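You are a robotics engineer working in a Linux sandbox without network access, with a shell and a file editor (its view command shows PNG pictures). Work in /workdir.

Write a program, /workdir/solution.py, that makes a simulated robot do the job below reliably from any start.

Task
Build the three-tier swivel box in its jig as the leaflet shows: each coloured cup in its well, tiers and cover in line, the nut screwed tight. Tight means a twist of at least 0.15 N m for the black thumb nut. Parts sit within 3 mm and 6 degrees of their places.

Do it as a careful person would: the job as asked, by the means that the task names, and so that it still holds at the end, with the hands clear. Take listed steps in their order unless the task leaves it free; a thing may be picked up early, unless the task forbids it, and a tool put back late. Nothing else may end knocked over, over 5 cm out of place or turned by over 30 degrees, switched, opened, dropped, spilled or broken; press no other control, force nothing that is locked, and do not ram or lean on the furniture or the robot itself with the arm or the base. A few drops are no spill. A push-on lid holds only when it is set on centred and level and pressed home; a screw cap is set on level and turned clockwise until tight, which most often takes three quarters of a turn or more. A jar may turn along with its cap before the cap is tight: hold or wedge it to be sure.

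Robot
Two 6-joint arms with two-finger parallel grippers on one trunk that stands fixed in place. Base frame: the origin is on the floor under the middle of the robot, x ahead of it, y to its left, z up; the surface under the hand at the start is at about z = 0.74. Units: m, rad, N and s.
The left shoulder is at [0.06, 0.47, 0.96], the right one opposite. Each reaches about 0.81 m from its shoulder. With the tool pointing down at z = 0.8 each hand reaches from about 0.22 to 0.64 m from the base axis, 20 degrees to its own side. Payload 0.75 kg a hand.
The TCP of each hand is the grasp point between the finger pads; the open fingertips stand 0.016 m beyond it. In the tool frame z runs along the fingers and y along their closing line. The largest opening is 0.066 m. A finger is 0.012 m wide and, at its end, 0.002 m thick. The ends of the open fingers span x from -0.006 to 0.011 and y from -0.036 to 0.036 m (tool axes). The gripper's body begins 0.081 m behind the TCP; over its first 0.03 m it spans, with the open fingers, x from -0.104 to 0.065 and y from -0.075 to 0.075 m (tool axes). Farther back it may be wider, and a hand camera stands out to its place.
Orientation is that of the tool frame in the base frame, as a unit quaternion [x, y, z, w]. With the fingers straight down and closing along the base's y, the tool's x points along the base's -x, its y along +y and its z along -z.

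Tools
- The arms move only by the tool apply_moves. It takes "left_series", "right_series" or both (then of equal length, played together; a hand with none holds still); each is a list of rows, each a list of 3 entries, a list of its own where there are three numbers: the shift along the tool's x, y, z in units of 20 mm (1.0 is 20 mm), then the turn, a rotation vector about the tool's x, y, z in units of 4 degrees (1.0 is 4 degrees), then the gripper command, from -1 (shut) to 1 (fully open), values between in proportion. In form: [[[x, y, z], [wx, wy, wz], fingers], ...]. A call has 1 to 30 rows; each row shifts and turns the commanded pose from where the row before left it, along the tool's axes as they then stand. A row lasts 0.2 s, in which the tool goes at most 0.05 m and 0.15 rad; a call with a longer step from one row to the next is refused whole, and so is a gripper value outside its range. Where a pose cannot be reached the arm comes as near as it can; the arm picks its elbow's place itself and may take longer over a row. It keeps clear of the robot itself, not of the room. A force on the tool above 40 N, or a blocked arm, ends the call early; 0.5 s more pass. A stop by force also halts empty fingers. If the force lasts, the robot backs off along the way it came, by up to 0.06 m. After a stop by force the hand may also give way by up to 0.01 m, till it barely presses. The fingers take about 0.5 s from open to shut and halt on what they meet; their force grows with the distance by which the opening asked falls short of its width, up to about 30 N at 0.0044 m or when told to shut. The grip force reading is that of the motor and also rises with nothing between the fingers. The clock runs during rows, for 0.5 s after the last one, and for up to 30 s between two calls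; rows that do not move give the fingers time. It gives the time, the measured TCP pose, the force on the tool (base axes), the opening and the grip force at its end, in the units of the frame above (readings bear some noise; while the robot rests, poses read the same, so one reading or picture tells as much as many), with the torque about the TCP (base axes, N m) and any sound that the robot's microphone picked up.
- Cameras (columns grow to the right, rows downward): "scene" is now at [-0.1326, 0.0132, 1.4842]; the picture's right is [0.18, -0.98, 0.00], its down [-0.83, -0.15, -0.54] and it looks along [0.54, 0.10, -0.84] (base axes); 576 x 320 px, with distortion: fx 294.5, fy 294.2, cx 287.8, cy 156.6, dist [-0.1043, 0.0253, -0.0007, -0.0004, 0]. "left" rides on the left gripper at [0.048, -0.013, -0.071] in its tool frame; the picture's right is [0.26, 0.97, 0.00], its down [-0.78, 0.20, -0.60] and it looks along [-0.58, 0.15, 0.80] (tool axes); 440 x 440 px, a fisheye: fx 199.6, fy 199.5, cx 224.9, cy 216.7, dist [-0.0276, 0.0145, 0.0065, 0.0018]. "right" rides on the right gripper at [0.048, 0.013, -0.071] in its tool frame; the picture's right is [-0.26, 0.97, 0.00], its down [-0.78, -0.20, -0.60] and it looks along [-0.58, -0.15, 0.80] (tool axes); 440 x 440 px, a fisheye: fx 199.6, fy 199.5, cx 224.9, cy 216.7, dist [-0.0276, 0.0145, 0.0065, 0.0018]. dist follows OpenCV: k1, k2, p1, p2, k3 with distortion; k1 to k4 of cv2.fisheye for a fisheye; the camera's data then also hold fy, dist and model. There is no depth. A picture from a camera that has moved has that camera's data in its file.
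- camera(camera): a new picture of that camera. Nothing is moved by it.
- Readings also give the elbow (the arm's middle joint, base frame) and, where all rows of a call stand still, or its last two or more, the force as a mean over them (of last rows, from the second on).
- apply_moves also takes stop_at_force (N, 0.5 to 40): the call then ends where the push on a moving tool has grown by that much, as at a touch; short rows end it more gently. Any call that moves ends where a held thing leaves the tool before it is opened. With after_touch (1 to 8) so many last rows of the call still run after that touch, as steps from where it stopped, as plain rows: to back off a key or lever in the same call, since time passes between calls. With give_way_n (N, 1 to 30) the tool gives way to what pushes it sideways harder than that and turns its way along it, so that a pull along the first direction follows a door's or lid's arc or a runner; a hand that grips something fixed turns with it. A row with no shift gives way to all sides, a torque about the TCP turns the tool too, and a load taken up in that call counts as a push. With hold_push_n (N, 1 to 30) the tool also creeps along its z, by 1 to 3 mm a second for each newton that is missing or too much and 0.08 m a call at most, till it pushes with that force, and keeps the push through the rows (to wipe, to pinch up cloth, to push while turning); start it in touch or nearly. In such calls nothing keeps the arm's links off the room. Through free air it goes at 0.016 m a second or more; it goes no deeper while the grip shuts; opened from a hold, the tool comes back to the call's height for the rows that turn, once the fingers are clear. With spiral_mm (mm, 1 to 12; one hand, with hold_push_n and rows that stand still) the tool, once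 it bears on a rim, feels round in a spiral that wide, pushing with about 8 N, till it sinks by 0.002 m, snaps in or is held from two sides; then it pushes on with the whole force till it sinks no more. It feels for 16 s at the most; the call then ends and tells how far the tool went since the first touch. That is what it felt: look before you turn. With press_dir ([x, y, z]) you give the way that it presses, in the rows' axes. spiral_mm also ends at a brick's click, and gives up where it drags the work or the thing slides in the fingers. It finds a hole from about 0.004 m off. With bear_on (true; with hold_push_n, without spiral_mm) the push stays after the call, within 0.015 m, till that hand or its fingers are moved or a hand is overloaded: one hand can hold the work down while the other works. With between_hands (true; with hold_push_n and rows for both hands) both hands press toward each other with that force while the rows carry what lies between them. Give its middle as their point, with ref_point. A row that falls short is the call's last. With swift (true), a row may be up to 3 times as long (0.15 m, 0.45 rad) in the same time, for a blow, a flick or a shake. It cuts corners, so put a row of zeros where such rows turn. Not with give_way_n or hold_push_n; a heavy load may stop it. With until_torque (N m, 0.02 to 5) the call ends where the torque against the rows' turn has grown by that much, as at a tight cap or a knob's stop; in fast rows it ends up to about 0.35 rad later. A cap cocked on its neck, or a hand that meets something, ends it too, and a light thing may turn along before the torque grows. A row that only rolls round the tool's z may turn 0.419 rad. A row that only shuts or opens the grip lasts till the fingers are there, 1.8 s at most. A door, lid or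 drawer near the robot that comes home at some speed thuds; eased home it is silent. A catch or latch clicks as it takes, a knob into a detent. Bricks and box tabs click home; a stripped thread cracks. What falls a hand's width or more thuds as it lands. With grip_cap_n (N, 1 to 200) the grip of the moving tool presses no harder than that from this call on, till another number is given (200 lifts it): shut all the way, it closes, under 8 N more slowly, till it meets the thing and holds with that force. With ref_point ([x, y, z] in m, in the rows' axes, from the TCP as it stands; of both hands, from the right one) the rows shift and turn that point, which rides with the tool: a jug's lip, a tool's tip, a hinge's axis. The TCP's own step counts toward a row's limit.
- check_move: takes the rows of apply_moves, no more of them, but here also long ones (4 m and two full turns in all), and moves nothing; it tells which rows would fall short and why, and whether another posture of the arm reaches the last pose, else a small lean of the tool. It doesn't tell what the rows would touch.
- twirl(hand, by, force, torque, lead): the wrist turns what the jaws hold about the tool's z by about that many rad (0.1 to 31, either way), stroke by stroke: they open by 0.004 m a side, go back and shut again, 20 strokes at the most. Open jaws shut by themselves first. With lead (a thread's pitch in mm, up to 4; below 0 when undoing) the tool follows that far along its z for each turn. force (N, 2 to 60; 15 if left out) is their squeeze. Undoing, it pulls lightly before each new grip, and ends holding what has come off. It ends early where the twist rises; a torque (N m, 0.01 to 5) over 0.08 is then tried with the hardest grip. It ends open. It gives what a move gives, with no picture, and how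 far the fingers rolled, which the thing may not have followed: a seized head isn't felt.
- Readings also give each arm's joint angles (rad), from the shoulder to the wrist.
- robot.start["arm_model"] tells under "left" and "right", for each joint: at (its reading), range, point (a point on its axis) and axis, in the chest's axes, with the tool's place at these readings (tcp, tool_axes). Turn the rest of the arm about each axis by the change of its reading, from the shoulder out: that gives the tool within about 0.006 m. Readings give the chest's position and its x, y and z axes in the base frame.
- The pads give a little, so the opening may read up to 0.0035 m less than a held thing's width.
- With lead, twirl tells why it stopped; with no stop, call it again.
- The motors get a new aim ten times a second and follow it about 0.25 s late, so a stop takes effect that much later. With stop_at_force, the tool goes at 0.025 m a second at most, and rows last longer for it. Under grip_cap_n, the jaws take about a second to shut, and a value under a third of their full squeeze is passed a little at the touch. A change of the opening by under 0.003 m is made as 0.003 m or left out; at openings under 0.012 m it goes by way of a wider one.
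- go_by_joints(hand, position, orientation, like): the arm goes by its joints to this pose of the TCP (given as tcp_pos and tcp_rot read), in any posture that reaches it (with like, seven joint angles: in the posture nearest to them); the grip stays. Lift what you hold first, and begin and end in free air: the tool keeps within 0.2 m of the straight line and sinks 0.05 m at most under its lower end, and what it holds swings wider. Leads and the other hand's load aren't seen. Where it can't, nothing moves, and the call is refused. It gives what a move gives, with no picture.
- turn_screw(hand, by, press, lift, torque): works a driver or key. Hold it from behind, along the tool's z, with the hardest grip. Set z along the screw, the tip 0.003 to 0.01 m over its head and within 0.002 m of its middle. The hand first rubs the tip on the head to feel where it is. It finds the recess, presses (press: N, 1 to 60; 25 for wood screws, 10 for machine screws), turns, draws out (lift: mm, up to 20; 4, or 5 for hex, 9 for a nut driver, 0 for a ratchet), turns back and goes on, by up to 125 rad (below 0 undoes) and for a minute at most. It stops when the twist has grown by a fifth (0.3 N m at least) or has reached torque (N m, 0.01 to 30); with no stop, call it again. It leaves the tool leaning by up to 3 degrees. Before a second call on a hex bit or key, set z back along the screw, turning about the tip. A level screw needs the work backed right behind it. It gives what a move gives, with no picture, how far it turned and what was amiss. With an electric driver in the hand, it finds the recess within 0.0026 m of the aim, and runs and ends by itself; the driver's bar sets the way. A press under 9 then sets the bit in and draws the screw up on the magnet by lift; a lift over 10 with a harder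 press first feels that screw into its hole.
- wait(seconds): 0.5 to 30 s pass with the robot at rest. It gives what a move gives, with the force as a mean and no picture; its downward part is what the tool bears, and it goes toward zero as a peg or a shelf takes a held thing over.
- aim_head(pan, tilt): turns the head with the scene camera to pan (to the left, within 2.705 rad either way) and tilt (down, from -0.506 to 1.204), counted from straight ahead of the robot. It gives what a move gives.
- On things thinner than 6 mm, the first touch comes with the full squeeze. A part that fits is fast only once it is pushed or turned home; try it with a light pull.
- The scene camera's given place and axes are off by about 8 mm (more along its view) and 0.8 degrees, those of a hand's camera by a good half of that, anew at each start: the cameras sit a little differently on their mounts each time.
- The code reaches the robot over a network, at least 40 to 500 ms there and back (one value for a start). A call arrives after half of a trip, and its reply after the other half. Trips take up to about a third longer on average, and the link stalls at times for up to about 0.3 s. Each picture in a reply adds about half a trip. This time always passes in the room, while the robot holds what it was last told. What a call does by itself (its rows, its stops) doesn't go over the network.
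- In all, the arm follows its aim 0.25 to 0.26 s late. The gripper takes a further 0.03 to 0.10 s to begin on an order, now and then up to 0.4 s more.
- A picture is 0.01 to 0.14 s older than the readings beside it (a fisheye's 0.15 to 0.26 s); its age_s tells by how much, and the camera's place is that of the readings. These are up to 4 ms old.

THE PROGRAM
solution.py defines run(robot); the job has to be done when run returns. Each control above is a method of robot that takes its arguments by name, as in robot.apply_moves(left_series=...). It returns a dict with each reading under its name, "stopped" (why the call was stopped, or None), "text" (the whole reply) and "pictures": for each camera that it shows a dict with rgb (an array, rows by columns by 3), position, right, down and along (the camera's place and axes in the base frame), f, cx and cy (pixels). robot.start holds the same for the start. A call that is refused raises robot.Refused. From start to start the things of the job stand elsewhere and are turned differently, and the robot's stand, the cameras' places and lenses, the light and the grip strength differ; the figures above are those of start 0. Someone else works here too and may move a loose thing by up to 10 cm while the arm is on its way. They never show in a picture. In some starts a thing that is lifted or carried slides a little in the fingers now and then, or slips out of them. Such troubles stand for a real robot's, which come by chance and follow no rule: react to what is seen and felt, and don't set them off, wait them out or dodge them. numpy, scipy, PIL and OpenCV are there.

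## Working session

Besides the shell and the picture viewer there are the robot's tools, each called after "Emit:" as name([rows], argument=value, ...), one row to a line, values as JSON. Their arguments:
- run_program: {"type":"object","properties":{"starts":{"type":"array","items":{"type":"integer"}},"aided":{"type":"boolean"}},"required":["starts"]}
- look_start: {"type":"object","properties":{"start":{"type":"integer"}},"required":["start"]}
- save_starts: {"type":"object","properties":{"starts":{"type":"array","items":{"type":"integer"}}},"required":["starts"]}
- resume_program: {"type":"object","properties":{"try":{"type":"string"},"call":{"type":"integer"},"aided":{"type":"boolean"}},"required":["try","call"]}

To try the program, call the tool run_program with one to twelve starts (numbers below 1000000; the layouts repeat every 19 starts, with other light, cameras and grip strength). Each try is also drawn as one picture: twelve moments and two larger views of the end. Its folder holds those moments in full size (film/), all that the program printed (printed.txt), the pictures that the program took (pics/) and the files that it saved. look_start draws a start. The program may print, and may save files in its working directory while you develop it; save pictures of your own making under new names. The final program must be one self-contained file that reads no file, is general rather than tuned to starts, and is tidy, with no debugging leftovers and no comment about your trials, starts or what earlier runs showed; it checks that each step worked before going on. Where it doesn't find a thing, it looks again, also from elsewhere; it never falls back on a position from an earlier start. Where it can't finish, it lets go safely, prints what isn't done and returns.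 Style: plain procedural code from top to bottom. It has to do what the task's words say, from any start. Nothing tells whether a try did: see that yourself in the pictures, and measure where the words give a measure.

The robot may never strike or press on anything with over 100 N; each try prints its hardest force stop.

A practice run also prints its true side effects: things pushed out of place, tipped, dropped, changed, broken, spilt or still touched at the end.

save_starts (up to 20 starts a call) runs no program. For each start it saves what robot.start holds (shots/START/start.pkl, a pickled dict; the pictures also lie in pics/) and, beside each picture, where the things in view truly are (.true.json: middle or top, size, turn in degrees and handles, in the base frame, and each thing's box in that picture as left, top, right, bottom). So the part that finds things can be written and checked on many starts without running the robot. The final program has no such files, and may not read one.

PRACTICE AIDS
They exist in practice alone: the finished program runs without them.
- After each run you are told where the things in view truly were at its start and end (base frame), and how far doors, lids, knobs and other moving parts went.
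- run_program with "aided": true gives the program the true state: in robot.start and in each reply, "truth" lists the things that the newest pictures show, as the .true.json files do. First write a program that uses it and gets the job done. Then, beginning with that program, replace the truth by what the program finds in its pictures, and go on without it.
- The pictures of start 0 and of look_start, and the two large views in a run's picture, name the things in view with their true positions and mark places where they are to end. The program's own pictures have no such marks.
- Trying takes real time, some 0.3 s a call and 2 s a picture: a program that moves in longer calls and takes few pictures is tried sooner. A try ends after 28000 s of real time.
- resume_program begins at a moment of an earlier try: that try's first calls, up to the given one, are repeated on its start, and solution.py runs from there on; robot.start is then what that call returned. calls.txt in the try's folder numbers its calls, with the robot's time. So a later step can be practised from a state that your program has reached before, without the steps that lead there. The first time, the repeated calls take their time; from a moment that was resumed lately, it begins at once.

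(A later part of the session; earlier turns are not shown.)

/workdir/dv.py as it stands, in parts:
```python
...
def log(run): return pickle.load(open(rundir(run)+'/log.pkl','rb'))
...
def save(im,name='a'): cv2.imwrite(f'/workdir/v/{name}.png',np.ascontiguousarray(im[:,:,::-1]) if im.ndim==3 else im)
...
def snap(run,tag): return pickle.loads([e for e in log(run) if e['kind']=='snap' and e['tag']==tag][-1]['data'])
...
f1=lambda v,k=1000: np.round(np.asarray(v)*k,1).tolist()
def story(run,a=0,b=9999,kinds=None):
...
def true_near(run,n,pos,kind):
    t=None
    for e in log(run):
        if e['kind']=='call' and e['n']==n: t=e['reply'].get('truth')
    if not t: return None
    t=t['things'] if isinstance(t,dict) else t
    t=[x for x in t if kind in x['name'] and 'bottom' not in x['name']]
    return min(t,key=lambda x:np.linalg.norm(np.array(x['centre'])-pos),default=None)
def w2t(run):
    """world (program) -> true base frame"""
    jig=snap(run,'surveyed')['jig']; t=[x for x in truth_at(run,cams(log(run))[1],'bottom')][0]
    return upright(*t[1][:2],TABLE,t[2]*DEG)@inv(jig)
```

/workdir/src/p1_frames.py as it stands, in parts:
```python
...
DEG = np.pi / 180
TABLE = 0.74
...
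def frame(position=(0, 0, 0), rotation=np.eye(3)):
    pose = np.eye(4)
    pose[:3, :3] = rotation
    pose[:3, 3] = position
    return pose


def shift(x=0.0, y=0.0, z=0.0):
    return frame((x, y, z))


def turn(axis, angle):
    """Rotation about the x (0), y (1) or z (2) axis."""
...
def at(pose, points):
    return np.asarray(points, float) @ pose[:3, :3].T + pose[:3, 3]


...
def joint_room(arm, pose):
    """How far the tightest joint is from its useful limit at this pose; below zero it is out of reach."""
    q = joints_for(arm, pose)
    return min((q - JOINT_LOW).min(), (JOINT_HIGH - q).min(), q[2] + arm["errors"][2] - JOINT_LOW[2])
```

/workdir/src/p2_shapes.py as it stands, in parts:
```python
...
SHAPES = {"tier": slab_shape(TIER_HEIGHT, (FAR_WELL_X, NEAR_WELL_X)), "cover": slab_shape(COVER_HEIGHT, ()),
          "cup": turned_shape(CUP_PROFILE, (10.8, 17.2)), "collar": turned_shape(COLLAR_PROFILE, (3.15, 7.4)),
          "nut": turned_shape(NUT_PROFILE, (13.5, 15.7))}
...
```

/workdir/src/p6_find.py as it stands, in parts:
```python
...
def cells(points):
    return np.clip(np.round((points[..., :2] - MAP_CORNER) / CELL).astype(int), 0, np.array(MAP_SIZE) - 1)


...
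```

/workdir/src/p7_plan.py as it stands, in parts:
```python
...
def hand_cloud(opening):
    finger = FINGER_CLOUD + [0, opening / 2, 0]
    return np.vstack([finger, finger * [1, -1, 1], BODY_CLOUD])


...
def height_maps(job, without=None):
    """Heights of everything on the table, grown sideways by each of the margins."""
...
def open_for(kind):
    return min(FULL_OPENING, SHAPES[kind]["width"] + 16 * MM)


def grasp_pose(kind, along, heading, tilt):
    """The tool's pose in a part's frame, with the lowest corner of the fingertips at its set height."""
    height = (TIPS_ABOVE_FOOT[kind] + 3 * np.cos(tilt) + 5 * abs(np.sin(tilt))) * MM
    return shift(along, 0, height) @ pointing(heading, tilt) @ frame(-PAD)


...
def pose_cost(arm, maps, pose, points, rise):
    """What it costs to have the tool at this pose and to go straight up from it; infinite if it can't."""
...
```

View /workdir/v/a.png

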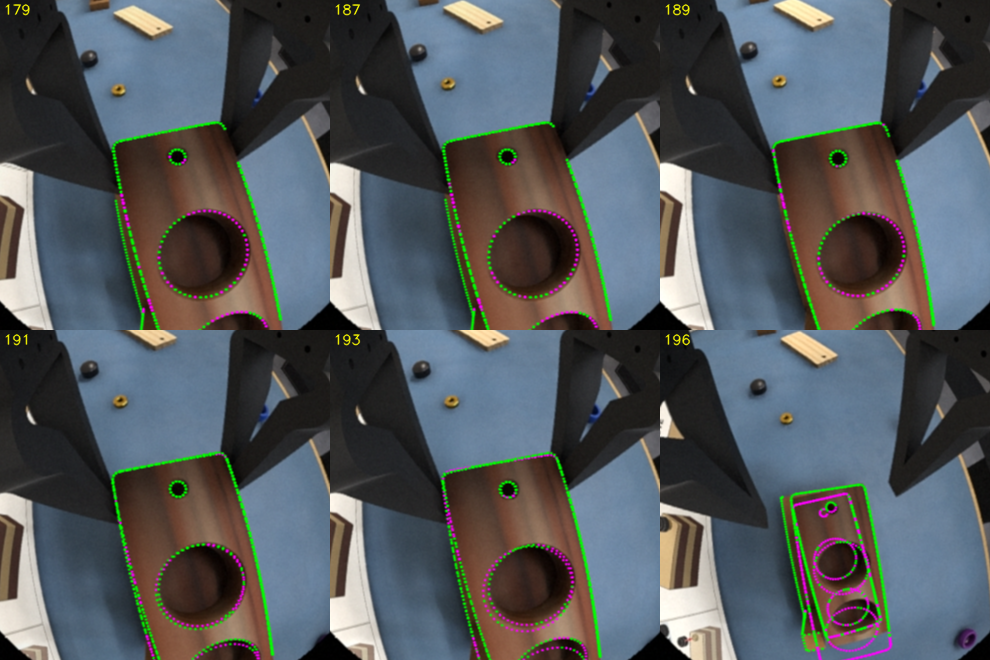

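```bash
cd /workdir && cat > t8.py <<'E'
from dv import *
for run in sorted(glob.glob('runs/%s*'%sys.argv[1])):
    o=run[-3:]+':'
    for e in log(run[5:]):
        if e['kind']=='leg' and e['leg']['final'] and 'cup' not in e['name']:
            g=e['leg']; T=g['to']@g['grasp']; o+=' | '+e['name'][:3]+('' if SHAPES[e['name'].split()[-1]]['round'] else 'Pp'[int(g['grasp'][1,1]<0)])+'%.0f'%(-np.arcsin(T[2,0])/DEG)
        if e['kind']=='say' and e['what'].startswith('dip'):
            a,b=e['what'][3:].split('/'); o+=' %s/%s'%(a,'-' if b=='None' else -eval(b)[2])
        if e['kind']=='say' and e['what'][:4] in('SLID','LOST'): o+=' '+e['what'][:4]
    print(o)
E
python t8.py 019; python - <<'E'
from dv import *
job=snap('019_start221','noplan'); part=job['parts']['orange cup']; print(part['pose'][:3,3],job['jig'][:3,3])
maps=height_maps(job,part); arm=job['arms']['right']; pts=hand_cloud(open_for('cup'))
for tilt in range(32,76,6):
    g=grasp_pose('cup',0,0,tilt*DEG); row=''
    for h in range(-10,100,5):
        P=frame(part['pose'][:3,3])@turn(2,h*DEG)@g
        c=pose_cost(arm,maps,P,pts,0.05)
        row+=' %4s'%('j' if min(joint_room(arm,P),joint_room(arm,shift(z=.05)@P))<=.025 else 'x' if np.isinf(c) else '%.1f'%c)
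    print(tilt,row)
H=maps[0]; save(cv2.resize(np.uint8(np.clip((H-TABLE)/0.3,0,1)**0.5*255)[::-1,::-1],None,fx=1.3,fy=1.3))
E
```

```text
209: LOST | palp12 4.8/6.0 | darp12 3.6/4.6 SLID | covp12 -0.6/0.7 4.5/5.8 | col8 3.2/4.3 | nut8 2.5/3.8
211: | palp-36 5.0/6.2 | darp36 -0.9/0.3 4.2/5.3 SLID | covp30 -0.1/1.1 0.5/1.7 -0.8/0.1 0.6/1.7 3.0/4.0 | col24 4.5/5.2 | nut24 -0.4/0.7 2.2/3.2
213: SLID | palp48 2.0/3.5 LOST | darp48 0.2/1.7 0.6/1.6 -1.1/0.2 3.2/4.4 | covp48 3.1/4.3 | col48 SLID 0.3/- -1.6/- -0.9/0.3 -0.7/0.2 -0.3/- -1.0/-0.2 -1.0/-0.1 -1.0/- -1.1/- 0.7/- -1.1/-0.5 -0.3/- -1.1/- 2.7/- | nut32 2.3/3.1
214: SLID | palp42 5.3/5.9 | darp12 4.0/4.6 SLID SLID | covp12 4.6/5.1 | col16 4.0/4.9 | nut8 0.1/1.3 3.0/3.9
215: | palp18 5.0/6.4 | darp18 1.3/2.2 | covP-18 8.2/9.1 | col40 0.4/1.8 -0.8/0.9 6.8/8.3 | nut16 2.3/3.6
220: SLID | palP24 LOST | palP24 3.3/- | darP-12 1.6/2.8 SLID LOST
221: SLID | palp42 5.3/6.4
225: | palP18 -0.7/- SLID 0.8/- -0.8/- 6.3/- | darP18 -0.7/- 6.9/- SLID | covp30 -0.6/0.6 -0.8/0.4 -0.6/0.6 0.8/2.0 0.8/2.1 | col24 1.1/2.3 | nut16 2.2/3.5
[ 0.63   -0.0738  0.7393] [ 0.5418 -0.0174  0.74  ]
32     j    j    j    j    j    j    j    j    j    j    j    j    j    j    j    j    j    j    j    j    j    j
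38     j    j    j    j    j    x    x    x    x    x    x    x    x    j    j    j    j    j    j    j    j    j
44     j    j    j    j    x    x    x    x    x    x    x    x    x    x    x    j    j    j    j    j    j    j
50     j    j    j    x    x    x    x    j    j    j    j    j    x    x    x    j    j    j    j    j    j    j
56     j    j    j    x    x    x    x    j    j    j    j    j    x    x    x    x    j    j    j    j    j    j
62     j    j    j    x    x    j    j    j    j    j    j    j    j    x    x    j    j    j    j    j    j    j
68     j    j    j    j    j    j    j    j    j    j    j    j    j    j    j    j    j    j    j    j    j    j
74     j    j    j    j    j    j    j    j    j    j    j    j    j    j    j    j    j    j    j    j    j    j
```

View /workdir/v/a.png

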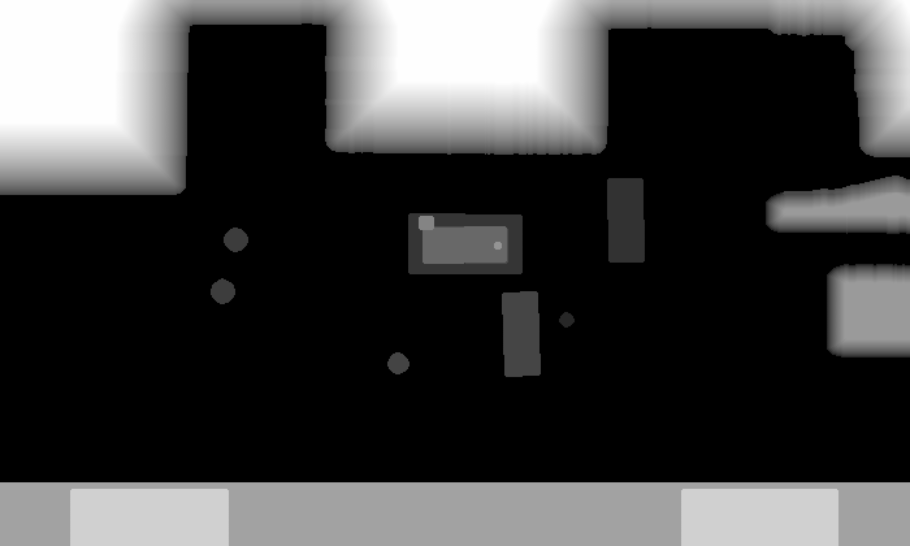

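```bash
cd /workdir && python - <<'E'
from dv import *
job=snap('019_start221','noplan'); part=job['parts']['orange cup']
maps=height_maps(job,part); arm=job['arms']['right']
for off,op in ((0,.0486),(-0.012,.066),(0.012,.066)):
  pts=hand_cloud(op); print(off)
  for tilt in range(40,54,3):
    g=grasp_pose('cup',0,0,tilt*DEG); row=''
    for h in range(45,76,3):
        P=frame(part['pose'][:3,3])@turn(2,h*DEG)@shift(y=off)@g
        c=pose_cost(arm,maps,P,pts,0.05)
        W=at(P,pts); need=maps[0][tuple(cells(W).T)]-W[:,2]; k=need.argmax()
        row+=' %9s'%('j' if min(joint_room(arm,P),joint_room(arm,shift(z=.05)@P))<=.025 else 'x%d@%d,%d'%(need[k]*1000,pts[k,0]*1000,pts[k,1]*1000) if np.isinf(c) else '%.1f'%c)
    print(tilt,row)
E
ls runs/019_start221/film
```

```text
0
40   x20@5,65 x14@-4,65 x14@-4,75 x14@18,48         j         j         j         j         j         j         j
43  x17@-4,65 x16@18,41 x16@18,48 x16@18,48 x12@11,48   x0@2,50         j         j         j         j         j
46  x20@-4,65 x18@18,41 x18@18,48 x18@18,48 x14@11,48   x2@2,50         j         j         j         j         j
49          j x20@18,41 x20@18,48 x20@18,48 x16@11,48  x0@-4,50       7.1         j         j         j         j
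52          j x26@16,45 x26@16,45 x26@16,45  x13@5,48  x1@-4,50 x-1@12,36         j         j         j         j
-0.012
40  x14@-4,75 x14@18,57 x14@18,57         j         j         j         j         j         j         j         j
43  x17@-4,75 x16@18,57 x16@18,57   x4@8,59         j         j         j         j         j         j         j
46  x18@18,57 x18@18,57 x18@18,57 x14@11,57       7.2         j         j         j         j         j         j
49  x20@18,57 x20@18,57 x20@18,57   x9@8,59  x-4@8,33         j         j         j         j         j         j
52          j x23@18,57 x23@18,57   x6@2,59  x1@-4,59       7.0         j         j         j         j         j
0.012
40  x58@23,55 x58@23,55 x62@20,59 x62@20,59  x50@9,61 x27@13,47         j         j         j         j         j
43  x61@23,55 x65@20,59 x65@20,59 x65@20,59  x52@9,61 x28@13,47 x32@12,44         j         j         j         j
46  x64@23,50 x67@20,59 x67@20,59 x67@20,59  x49@2,61 x30@13,41 x33@12,44 x33@12,44         j         j         j
49          j x70@20,59 x70@20,59 x65@14,59  x51@2,61 x31@13,41 x34@12,44 x34@12,44         j         j         j
52          j         j x72@20,59 x67@14,59  x54@2,61 x35@12,44 x35@12,44 x35@12,44 x35@12,44         j         j
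00_0s.png
01_19s.png
02_34s.png
03_53s.png
04_74s.png
05_100s.png
06_123s.png
07_136s.png
08_161s.png
09_194s.png
10_220s.png
11_254s.png
```

```bash
cd /workdir && python - <<'E'
from dv import *
story('019_start209',30,75)
r='019_start213'
story(r,60,190)
L=log(r); a=[e['n'] for e in L if e['kind']=='leg' and e['name']=='collar'][-1]; b=[e['n'] for e in L if e['kind']=='leg' and e['name']=='nut'][0]
story(r,a,a+60)
W=w2t(r)
for e in L:
    if e['kind']=='fit' and e['what']=='collar' and a<e['n']<a+45 and e['fit']:
        P=W@e['cam']@e['fit']['pose']; t=true_near(r,e['n'],P[:3,3],'collar')
        print(e['n'],'%.2f'%e['fit']['score'],t and (f1(at(P,(0,0,.004))-t['centre']),t['tilt']),end=' ;')
E
```

```text
 missing []
38 red cup r  t24 c1.0: p0.87/0.5,0.6 p0.85/0.4,0.3 p0.86/0.3,-0.1 G[-0.2,-0.1,1.5] yy L@53[0.0,0.2,11.0] y home0.89[-0.4,-1.0,0.9]
57 yellow cup l  t40 c4.1: p0.22/7.9,0.4 LOST
66 yellow cup l  t40 c4.2: p0.86/1.2,2.4 p0.82/0.2,-0.3 p0.76/1.0,-0.4 G[-2.4,-0.6,2.2]
 p0.87/1.6,-0.3 p0.89/0.2,-0.1 p0.79/0.2,0.2 G[-2.2,0.9,-0.1] SLID[-3.5,0.2,2.3][-0.1,1.2,-0.0] yy L@74[0.1,-0.9,11.1] y home0.83[0.9,-1.0,1.6]
78 pale tier l STAGE t0 c9.5: p0.85/0.7,-0.1 p0.77/0.3,0.1 p0.75/0.1,-0.1 G[-1.9,-1.8,-0.9]
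96 pale tier r  t48 c6.3: p0.86/3.6,0.7 p0.82/0.5,0.2 p0.80/0.2,-0.1 G[0.2,-0.5,0.9] yy yy L@114[0.4,-0.1,3.1] dip2.0/[0.9,0.3,-3.5] D[0.8,0.4,64.7] D[-0.7,0.1,56.1] D[1.2,0.7,48.3] D[-0.2,0.1,35.4] D[2.2,0.9,26.4] D[-0.0,0.0,15.4] D[0.8,0.7,6.5] D[1.6,1.6,2.3] D[1.5,1.1,0.9] D[1.5,0.7,0.8] y seat0.86[0.2,0.8,0.9],1.3
131 green cup l  t32 c2.4: p0.22/11.1,-0.0 LOST
142 green cup l  t40 c4.1: p0.86/0.9,0.7 p0.83/0.2,0.5 p0.83/0.2,0.4 G[1.6,0.0,1.5] yy p0.81/0.8,0.2 L@155[0.8,-0.8,13.8] y home0.84[-1.2,-0.4,0.3]
159 orange cup l  t32 c2.0: p0.87/0.3,0.3 p0.84/0.2,0.8 p0.82/0.9,0.1 G[-1.6,-1.2,0.9] yy p0.79/1.5,0.0 L@174[-0.0,-1.0,11.5] y home0.85[-0.0,-1.2,0.8]
178 dark tier r  t48 c5.5: p0.85/1.3,0.4 p0.83/0.6,0.2 p0.78/0.3,-0.1 G[-0.0,-0.8,-0.3]
 y seat0.88[0.2,0.7,0.6],1.3
335 collar l  t48 c6.2: p0.78/1.8,-0.1 p0.81/0.5,0.3 p0.78/0.2,0.2 G[-0.9,-1.0,1.0] yn yy L@355[0.3,-0.1,4.2] SLID[0.1,1.0,0.4][-0.2,0.2,-0.0] dip0.3/None yy yy L@365[-0.2,-0.2,0.4] dip-1.6/None yy yy L@377[0.6,-0.9,3.1] dip-0.9/[3.7,-1.1,-0.3] yy yy L@389[0.9,0.2,5.9] dip-0.7/[-0.5,-3.0,-0.2] yy yy
341 0.78 ([1.4, -0.4, -0.2], 0) ;343 0.81 ([1.8, -0.7, 0.2], 0) ;346 0.78 ([1.6, -0.6, 0.4], 0) ;349 0.71 ([1.0, -1.6, 0.4], 1) ;349 0.76 ([1.3, -1.4, 0.4], 1) ;351 0.71 ([0.4, -1.8, -0.4], 1) ;351 0.77 ([0.9, -2.1, -0.5], 1) ;353 0.71 ([0.1, -1.6, -0.5], 1) ;353 0.75 ([0.6, -2.0, -0.6], 1) ;357 0.66 ([0.3, -1.7, -0.5], 1) ;357 0.74 ([0.7, -1.6, -0.5], 1) ;359 0.75 ([0.5, -1.8, 0.0], 0) ;359 0.78 ([1.0, -2.7, -0.3], 0) ;361 0.76 ([0.9, -1.9, -0.1], 0) ;361 0.79 ([1.5, -3.0, -0.5], 0) ;367 0.73 ([0.7, -1.5, -0.6], 2) ;367 0.74 ([1.1, -2.3, -0.9], 2) ;369 0.75 ([0.5, -2.3, 0.1], 1) ;369 0.78 ([1.0, -3.2, -0.2], 1) ;371 0.76 ([0.9, -2.2, 0.3], 1) ;371 0.78 ([1.3, -3.1, -0.1], 1) ;379 0.72 ([1.3, -2.0, -0.3],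 1) ;379 0.76 ([1.8, -3.3, -0.8], 1) ;
```

```bash
cd /workdir && wc -l src/*.py harness.py dv.py && cat src/p1_frames.py src/p2_shapes.py
```

```text
  162 src/p1_frames.py
  106 src/p2_shapes.py
  180 src/p3_track.py
  134 src/p4_move.py
   71 src/p5_calib.py
  147 src/p6_find.py
  184 src/p7_plan.py
  168 src/p8_look.py
   94 src/p9a_hand.py
  196 src/p9b_box.py
   78 src/p9c_nut.py
   85 src/p9d_task.py
   85 harness.py
  112 dv.py
 1802 total
"""Build the three-tier swivel box in its jig.

Poses are 4x4 matrices in metres; the sizes of things are written in millimetres. The jig, where
it is first seen, fixes the world frame, and each arm is calibrated against it with its own camera.
"""
import cv2
import numpy as np
from scipy.ndimage import gaussian_filter1d
from scipy.spatial import ConvexHull
from scipy.spatial.distance import cdist
from scipy.spatial.transform import Rotation

MM = 0.001
DEG = np.pi / 180
TABLE = 0.74
SIDE = {"right": 1, "left": -1}


# ---------------------------------------------------------------- frames

def frame(position=(0, 0, 0), rotation=np.eye(3)):
    pose = np.eye(4)
    pose[:3, :3] = rotation
    pose[:3, 3] = position
    return pose


def shift(x=0.0, y=0.0, z=0.0):
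    return frame((x, y, z))


def turn(axis, angle):
    """Rotation about the x (0), y (1) or z (2) axis."""
    i, j = (axis + 1) % 3, (axis + 2) % 3
    pose = np.eye(4)
    pose[i, i] = pose[j, j] = np.cos(angle)
    pose[j, i] = np.sin(angle)
    pose[i, j] = -pose[j, i]
    return pose


def inv(pose):
    return frame(-pose[:3, :3].T @ pose[:3, 3], pose[:3, :3].T)


def at(pose, points):
    return np.asarray(points, float) @ pose[:3, :3].T + pose[:3, 3]


def nudge(step):
    """The pose made of a shift and a rotation vector."""
    return frame(step[:3], cv2.Rodrigues(np.array(step[3:], float))[0])


def gap(a, b):
    """The nudge, in a's own axes, that leads from a to b."""
    between = inv(a) @ b
    return np.r_[between[:3, 3], Rotation.from_matrix(between[:3, :3]).as_rotvec()]


def adjoint(pose):
    """Carries a small nudge from the pose's own axes into its parent's."""
    rotation = pose[:3, :3]
    arm = np.cross(pose[:3, 3], rotation.T).T
    return np.block([[rotation, arm], [np.zeros((3, 3)), rotation]])


def spread(millimetres, degrees, about=np.eye(4)):
    """Covariance of a pose that is unsure by so much along and round the axes of `about`."""
    sigma = np.r_[np.broadcast_to(millimetres, 3) * MM, np.broadcast_to(degrees, 3) * DEG]
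    root = adjoint(about) * sigma
    return root @ root.T


def wrap(angle):
    return (angle + np.pi) % (2 * np.pi) - np.pi


def yaw_of(pose):
    return np.arctan2(-pose[0, 1], pose[1, 1])


def lean_of(pose):
    return np.arccos(np.clip(pose[2, 2], -1, 1))


def upright(x, y, z, yaw):
    return shift(x, y, z) @ turn(2, yaw)


def apart(a, b):
    return np.hypot(*(a[:2, 3] - b[:2, 3]))


def pointing(heading, tilt):
    """Fingers down, then swung by `tilt` towards `heading`, the way the hand camera faces."""
    return turn(2, heading) @ turn(1, np.pi - tilt)


# ---------------------------------------------------------------- kinematics

UPPER_ARM = np.hypot(0.06, 0.3)
UPPER_BEND = np.arctan2(0.06, 0.3)
FOREARM = 0.3
WRIST_TO_TCP = 0.1997
JOINT_LOW = np.array([-2.9, -1.6, 0.42, -1.9, 0.25, -2.93])
JOINT_HIGH = np.array([2.9, 1.2, 2.75, 1.9, 2.1, 2.93])


def shoulder(hand):
    return np.array([0.06, -0.47 * SIDE[hand], 0.96])


def forward(hand, q):
    """Tool pose at the joint angles q, and the joints' screw axes as columns."""
    side = SIDE[hand]
    chain = [(2, side, 0, (0, 0, 0)), (1, 1, 0, (0.06, 0, 0.3)), (1, 1, -np.pi / 2, (FOREARM, 0, 0)),
             (0, side, 0, (0, 0, 0)), (1, 1, 0, (0, 0, 0)), (0, side, 0, (WRIST_TO_TCP, 0, 0))]
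    pose, points, axes = frame(shoulder(hand)), [], []
    for angle, (axis, sign, zero, link) in zip(q, chain):
        points.append(pose[:3, 3])
        axes.append(sign * pose[:3, axis])
        pose = pose @ turn(axis, sign * angle + zero) @ frame(link)
    return pose @ turn(1, np.pi / 2), np.c_[np.cross(points, axes), axes].T


def inverse(hand, pose):
    """Joint angles for a tool pose; beyond its reach the arm is stretched towards it."""
    side = SIDE[hand]
    x, y, z = pose[:3, 3] - WRIST_TO_TCP * pose[:3, 2] - shoulder(hand)
    bearing, radius = np.arctan2(y, x), np.hypot(x, y)
    span = np.hypot(radius, z)
    cosine = (UPPER_ARM ** 2 + span ** 2 - FOREARM ** 2) / (2 * UPPER_ARM * span)
    upper = np.arctan2(z, radius) + np.arccos(min(cosine, 1))
    fore = np.arctan2(z - UPPER_ARM * np.sin(upper), radius - UPPER_ARM * np.cos(upper))
    lift = np.pi / 2 - upper - UPPER_BEND
    wrist = turn(1, fore) @ turn(2, -bearing) @ pose @ turn(1, -np.pi / 2)
    return np.array([side * bearing, lift, np.pi / 2 - fore - lift,
                     side * np.arctan2(wrist[1, 0], -wrist[2, 0]), np.arccos(np.clip(wrist[0, 0], -1, 1)),
                     side * np.arctan2(wrist[0, 1], wrist[0, 2])])


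def tool_at(arm, q):
    """Where the tool truly is when the joints read q."""
    return frame(arm["errors"][6:9]) @ forward(arm["hand"], q + arm["errors"][:6])[0]


def joints_for(arm, pose):
    """What the joints read when the tool truly is at this pose."""
    return inverse(arm["hand"], frame(-arm["errors"][6:9]) @ pose) - arm["errors"][:6]


def tool(arm):
    return tool_at(arm, arm["q"])


def joint_room(arm, pose):
    """How far the tightest joint is from its useful limit at this pose; below zero it is out of reach."""
    q = joints_for(arm, pose)
    return min((q - JOINT_LOW).min(), (JOINT_HIGH - q).min(), q[2] + arm["errors"][2] - JOINT_LOW[2])


# ---------------------------------------------------------------- shapes
# A shape has sharp edges (rows of point and direction), rounded bodies that show an outline,
# and convex solids that hide what lies behind them. Its origin is under its middle.

TIER_LENGTH, TIER_WIDTH, TIER_HEIGHT, COVER_HEIGHT = 124.0, 50.0, 23.0, 12.0
POST_X, FAR_WELL_X, NEAR_WELL_X = 49.9, -36.9, 9.0
BOARD = (-85, 85, -42.1, 45, 1.5, 13.1)
BOTTOM_TIER = (-62, 62, -25, 25, 13.1, 26.7)
STOP = (-69.5, -52.4, 26.6, 42.3, 13.1, 80.9)
POST_TOP = 101.8
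CUP_PROFILE = [(11.2, 0), (14.6, 3), (15.7, 6), (16.3, 10), (15.8, 13.5), (14.4, 17.2)]
COLLAR_PROFILE = [(8.3, 0), (8.55, 0.3), (8.55, 7.1), (8.3, 7.4)]
NUT_PROFILE = [(11.5, 0.6), (13.15, 1.8), (13.5, 15.7), (11, 19), (7.5, 20.6), (2.5, 22)]


def line(start, end, step=3.0, trim=2.0):
    start, end = np.array(start, float), np.array(end, float)
    length = np.linalg.norm(end - start)
    way = (end - start) / length
    along = np.linspace(trim, length - trim, max(2, int((length - 2 * trim) / step) + 1))
    return np.c_[(start + along[:, None] * way) * MM, np.tile(way, (len(along), 1))]


def ring(x, y, z, radius, count=None):
    angle = np.linspace(0, 2 * np.pi, count or max(14, int(radius * 3)), endpoint=False)
    cos, sin = np.cos(angle), np.sin(angle)
    return np.c_[(x + radius * cos) * MM, (y + radius * sin) * MM, 0 * cos + z * MM, -sin, cos, 0 * cos]


def rim(box, z, trim=2.0):
    ends = [(box[0], box[2], z), (box[1], box[2], z), (box[1], box[3], z), (box[0], box[3], z)]
    return [line(ends[i - 1], ends[i], trim=trim) for i in range(4)]


def uprights(box):
    return [line((x, y, box[4]), (x, y, box[5])) for x in box[:2] for y in box[2:4]]


def corners(box):
    return np.array([(x, y, z) for x in box[:2] for y in box[2:4] for z in box[4:]]) * MM


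def lathe(profile, x=0.0, count=48):
    return np.vstack([ring(x, 0, z, radius, count)[:, :3] for radius, z in profile])


def solid(points, grow=-0.3):
    """The planes that bound the convex hull of the points."""
    planes = np.unique(np.round(ConvexHull(points).equations, 6), axis=0)
    return planes - [0, 0, 0, grow * MM]


def jig_shape():
    post = [(2.7, BOTTOM_TIER[5] + 3), (2.7, POST_TOP - 0.8), (1.9, POST_TOP)]
    edges = rim(BOARD, BOARD[4]) + rim(BOARD, BOARD[5]) + uprights(BOARD)
    edges += rim(STOP, STOP[5]) + uprights(STOP) + rim(BOTTOM_TIER, BOTTOM_TIER[5], 4)
    edges += [ring(x, 0, BOTTOM_TIER[5], 17.55) for x in (FAR_WELL_X, NEAR_WELL_X)]
    edges += [ring(x, y, 14.2, 3.9, 10) for x in (-74.9, 74.9) for y in (17.8, -32.2)]
    solids = [solid(corners(box)) for box in (BOARD, BOTTOM_TIER, STOP)] + [solid(lathe(post, POST_X, 8))]
    return {"edges": np.vstack(edges), "rounds": [lathe(post, POST_X, 24)], "solids": solids}


def slab_shape(height, wells):
    box = (-TIER_LENGTH / 2, TIER_LENGTH / 2, -TIER_WIDTH / 2, TIER_WIDTH / 2, 0, height)
    prism = np.vstack([ring(x * (box[1] - 3.2), y * (box[3] - 3.2), z, 3.2, 12)[:, :3]
                       for x in (-1, 1) for y in (-1, 1) for z in (0.9, height)])
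    edges = rim(box, height, 4) + [ring(POST_X, 0, height, 3.2)] + [ring(x, 0, height, 17.55) for x in wells]
    return {"edges": np.vstack(edges), "rounds": [prism], "solids": [solid(prism)], "body": corners(box),
            "height": height * MM, "width": TIER_WIDTH * MM, "round": False}


def turned_shape(profile, edge):
    """A part that is turned on a lathe, with one sharp circular edge (radius and height) within its outline."""
    return {"edges": ring(0, 0, edge[1], edge[0]), "rounds": [lathe(profile)], "solids": [solid(lathe(profile, count=24))],
            "body": lathe(profile, count=12), "height": profile[-1][1] * MM,
            "width": 2 * max(radius for radius, _ in profile) * MM, "round": True}


def finger_shape(opening):
    """The edges of both fingers that the hand camera sees, in the tool frame."""
    edges = []
    for side in (-1, 1):
        near, far, back, outer, heel = [(x, side * (opening / MM / 2 + y), z) for x, y, z in (
            (7.2, 0, 16), (-1.6, 0, 16), (-23.8, 6.15, -45), (7.9, 2.33, 16), (17.4, 23.3, -32))]
        edges += [line(near, far, 0.5, 1.5), line(far, back, 1.5, 3), line(outer, heel, 1.5, 3)]
    return {"edges": np.vstack(edges), "rounds": [], "solids": []}


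JIG = jig_shape()
SHAPES = {"tier": slab_shape(TIER_HEIGHT, (FAR_WELL_X, NEAR_WELL_X)), "cover": slab_shape(COVER_HEIGHT, ()),
          "cup": turned_shape(CUP_PROFILE, (10.8, 17.2)), "collar": turned_shape(COLLAR_PROFILE, (3.15, 7.4)),
          "nut": turned_shape(NUT_PROFILE, (13.5, 15.7))}
CUP_MOUTH = {"edges": np.vstack([ring(0, 0, 17.2, radius) for radius in (10.8, 14.4)]), "rounds": [], "solids": []}
for _shape in SHAPES.values():
    _shape["hull"] = solid(_shape["body"], 1.0)

# One finger, its y counted outward from its pad, and the body of the gripper.
FINGER = [np.array(piece) * MM for piece in (
    [(x, y, z) for x, z, ys in ((7.9, 16, (0, 2.4)), (-2, 16, (0, 2.4)), (17.4, -32, (5, 24)), (-26, -50, (7, 26)))
     for y in ys],
    [(x, y, z) for y in (5, 29) for x, z in ((17, -32), (23, -38), (24, -45), (20, -53), (14, -56), (-27, -54),
                                             (-27, -45))])] + [corners((-26, 16, 7, 36, -80, -52))]
FINGER_SOLIDS = {side: [solid(piece * [1, side, 1], 1.2) for piece in FINGER] for side in (-1, 1)}
PALM_SOLID = solid(corners((-110, 10, -90, 90, -110, -66)), 0)
```

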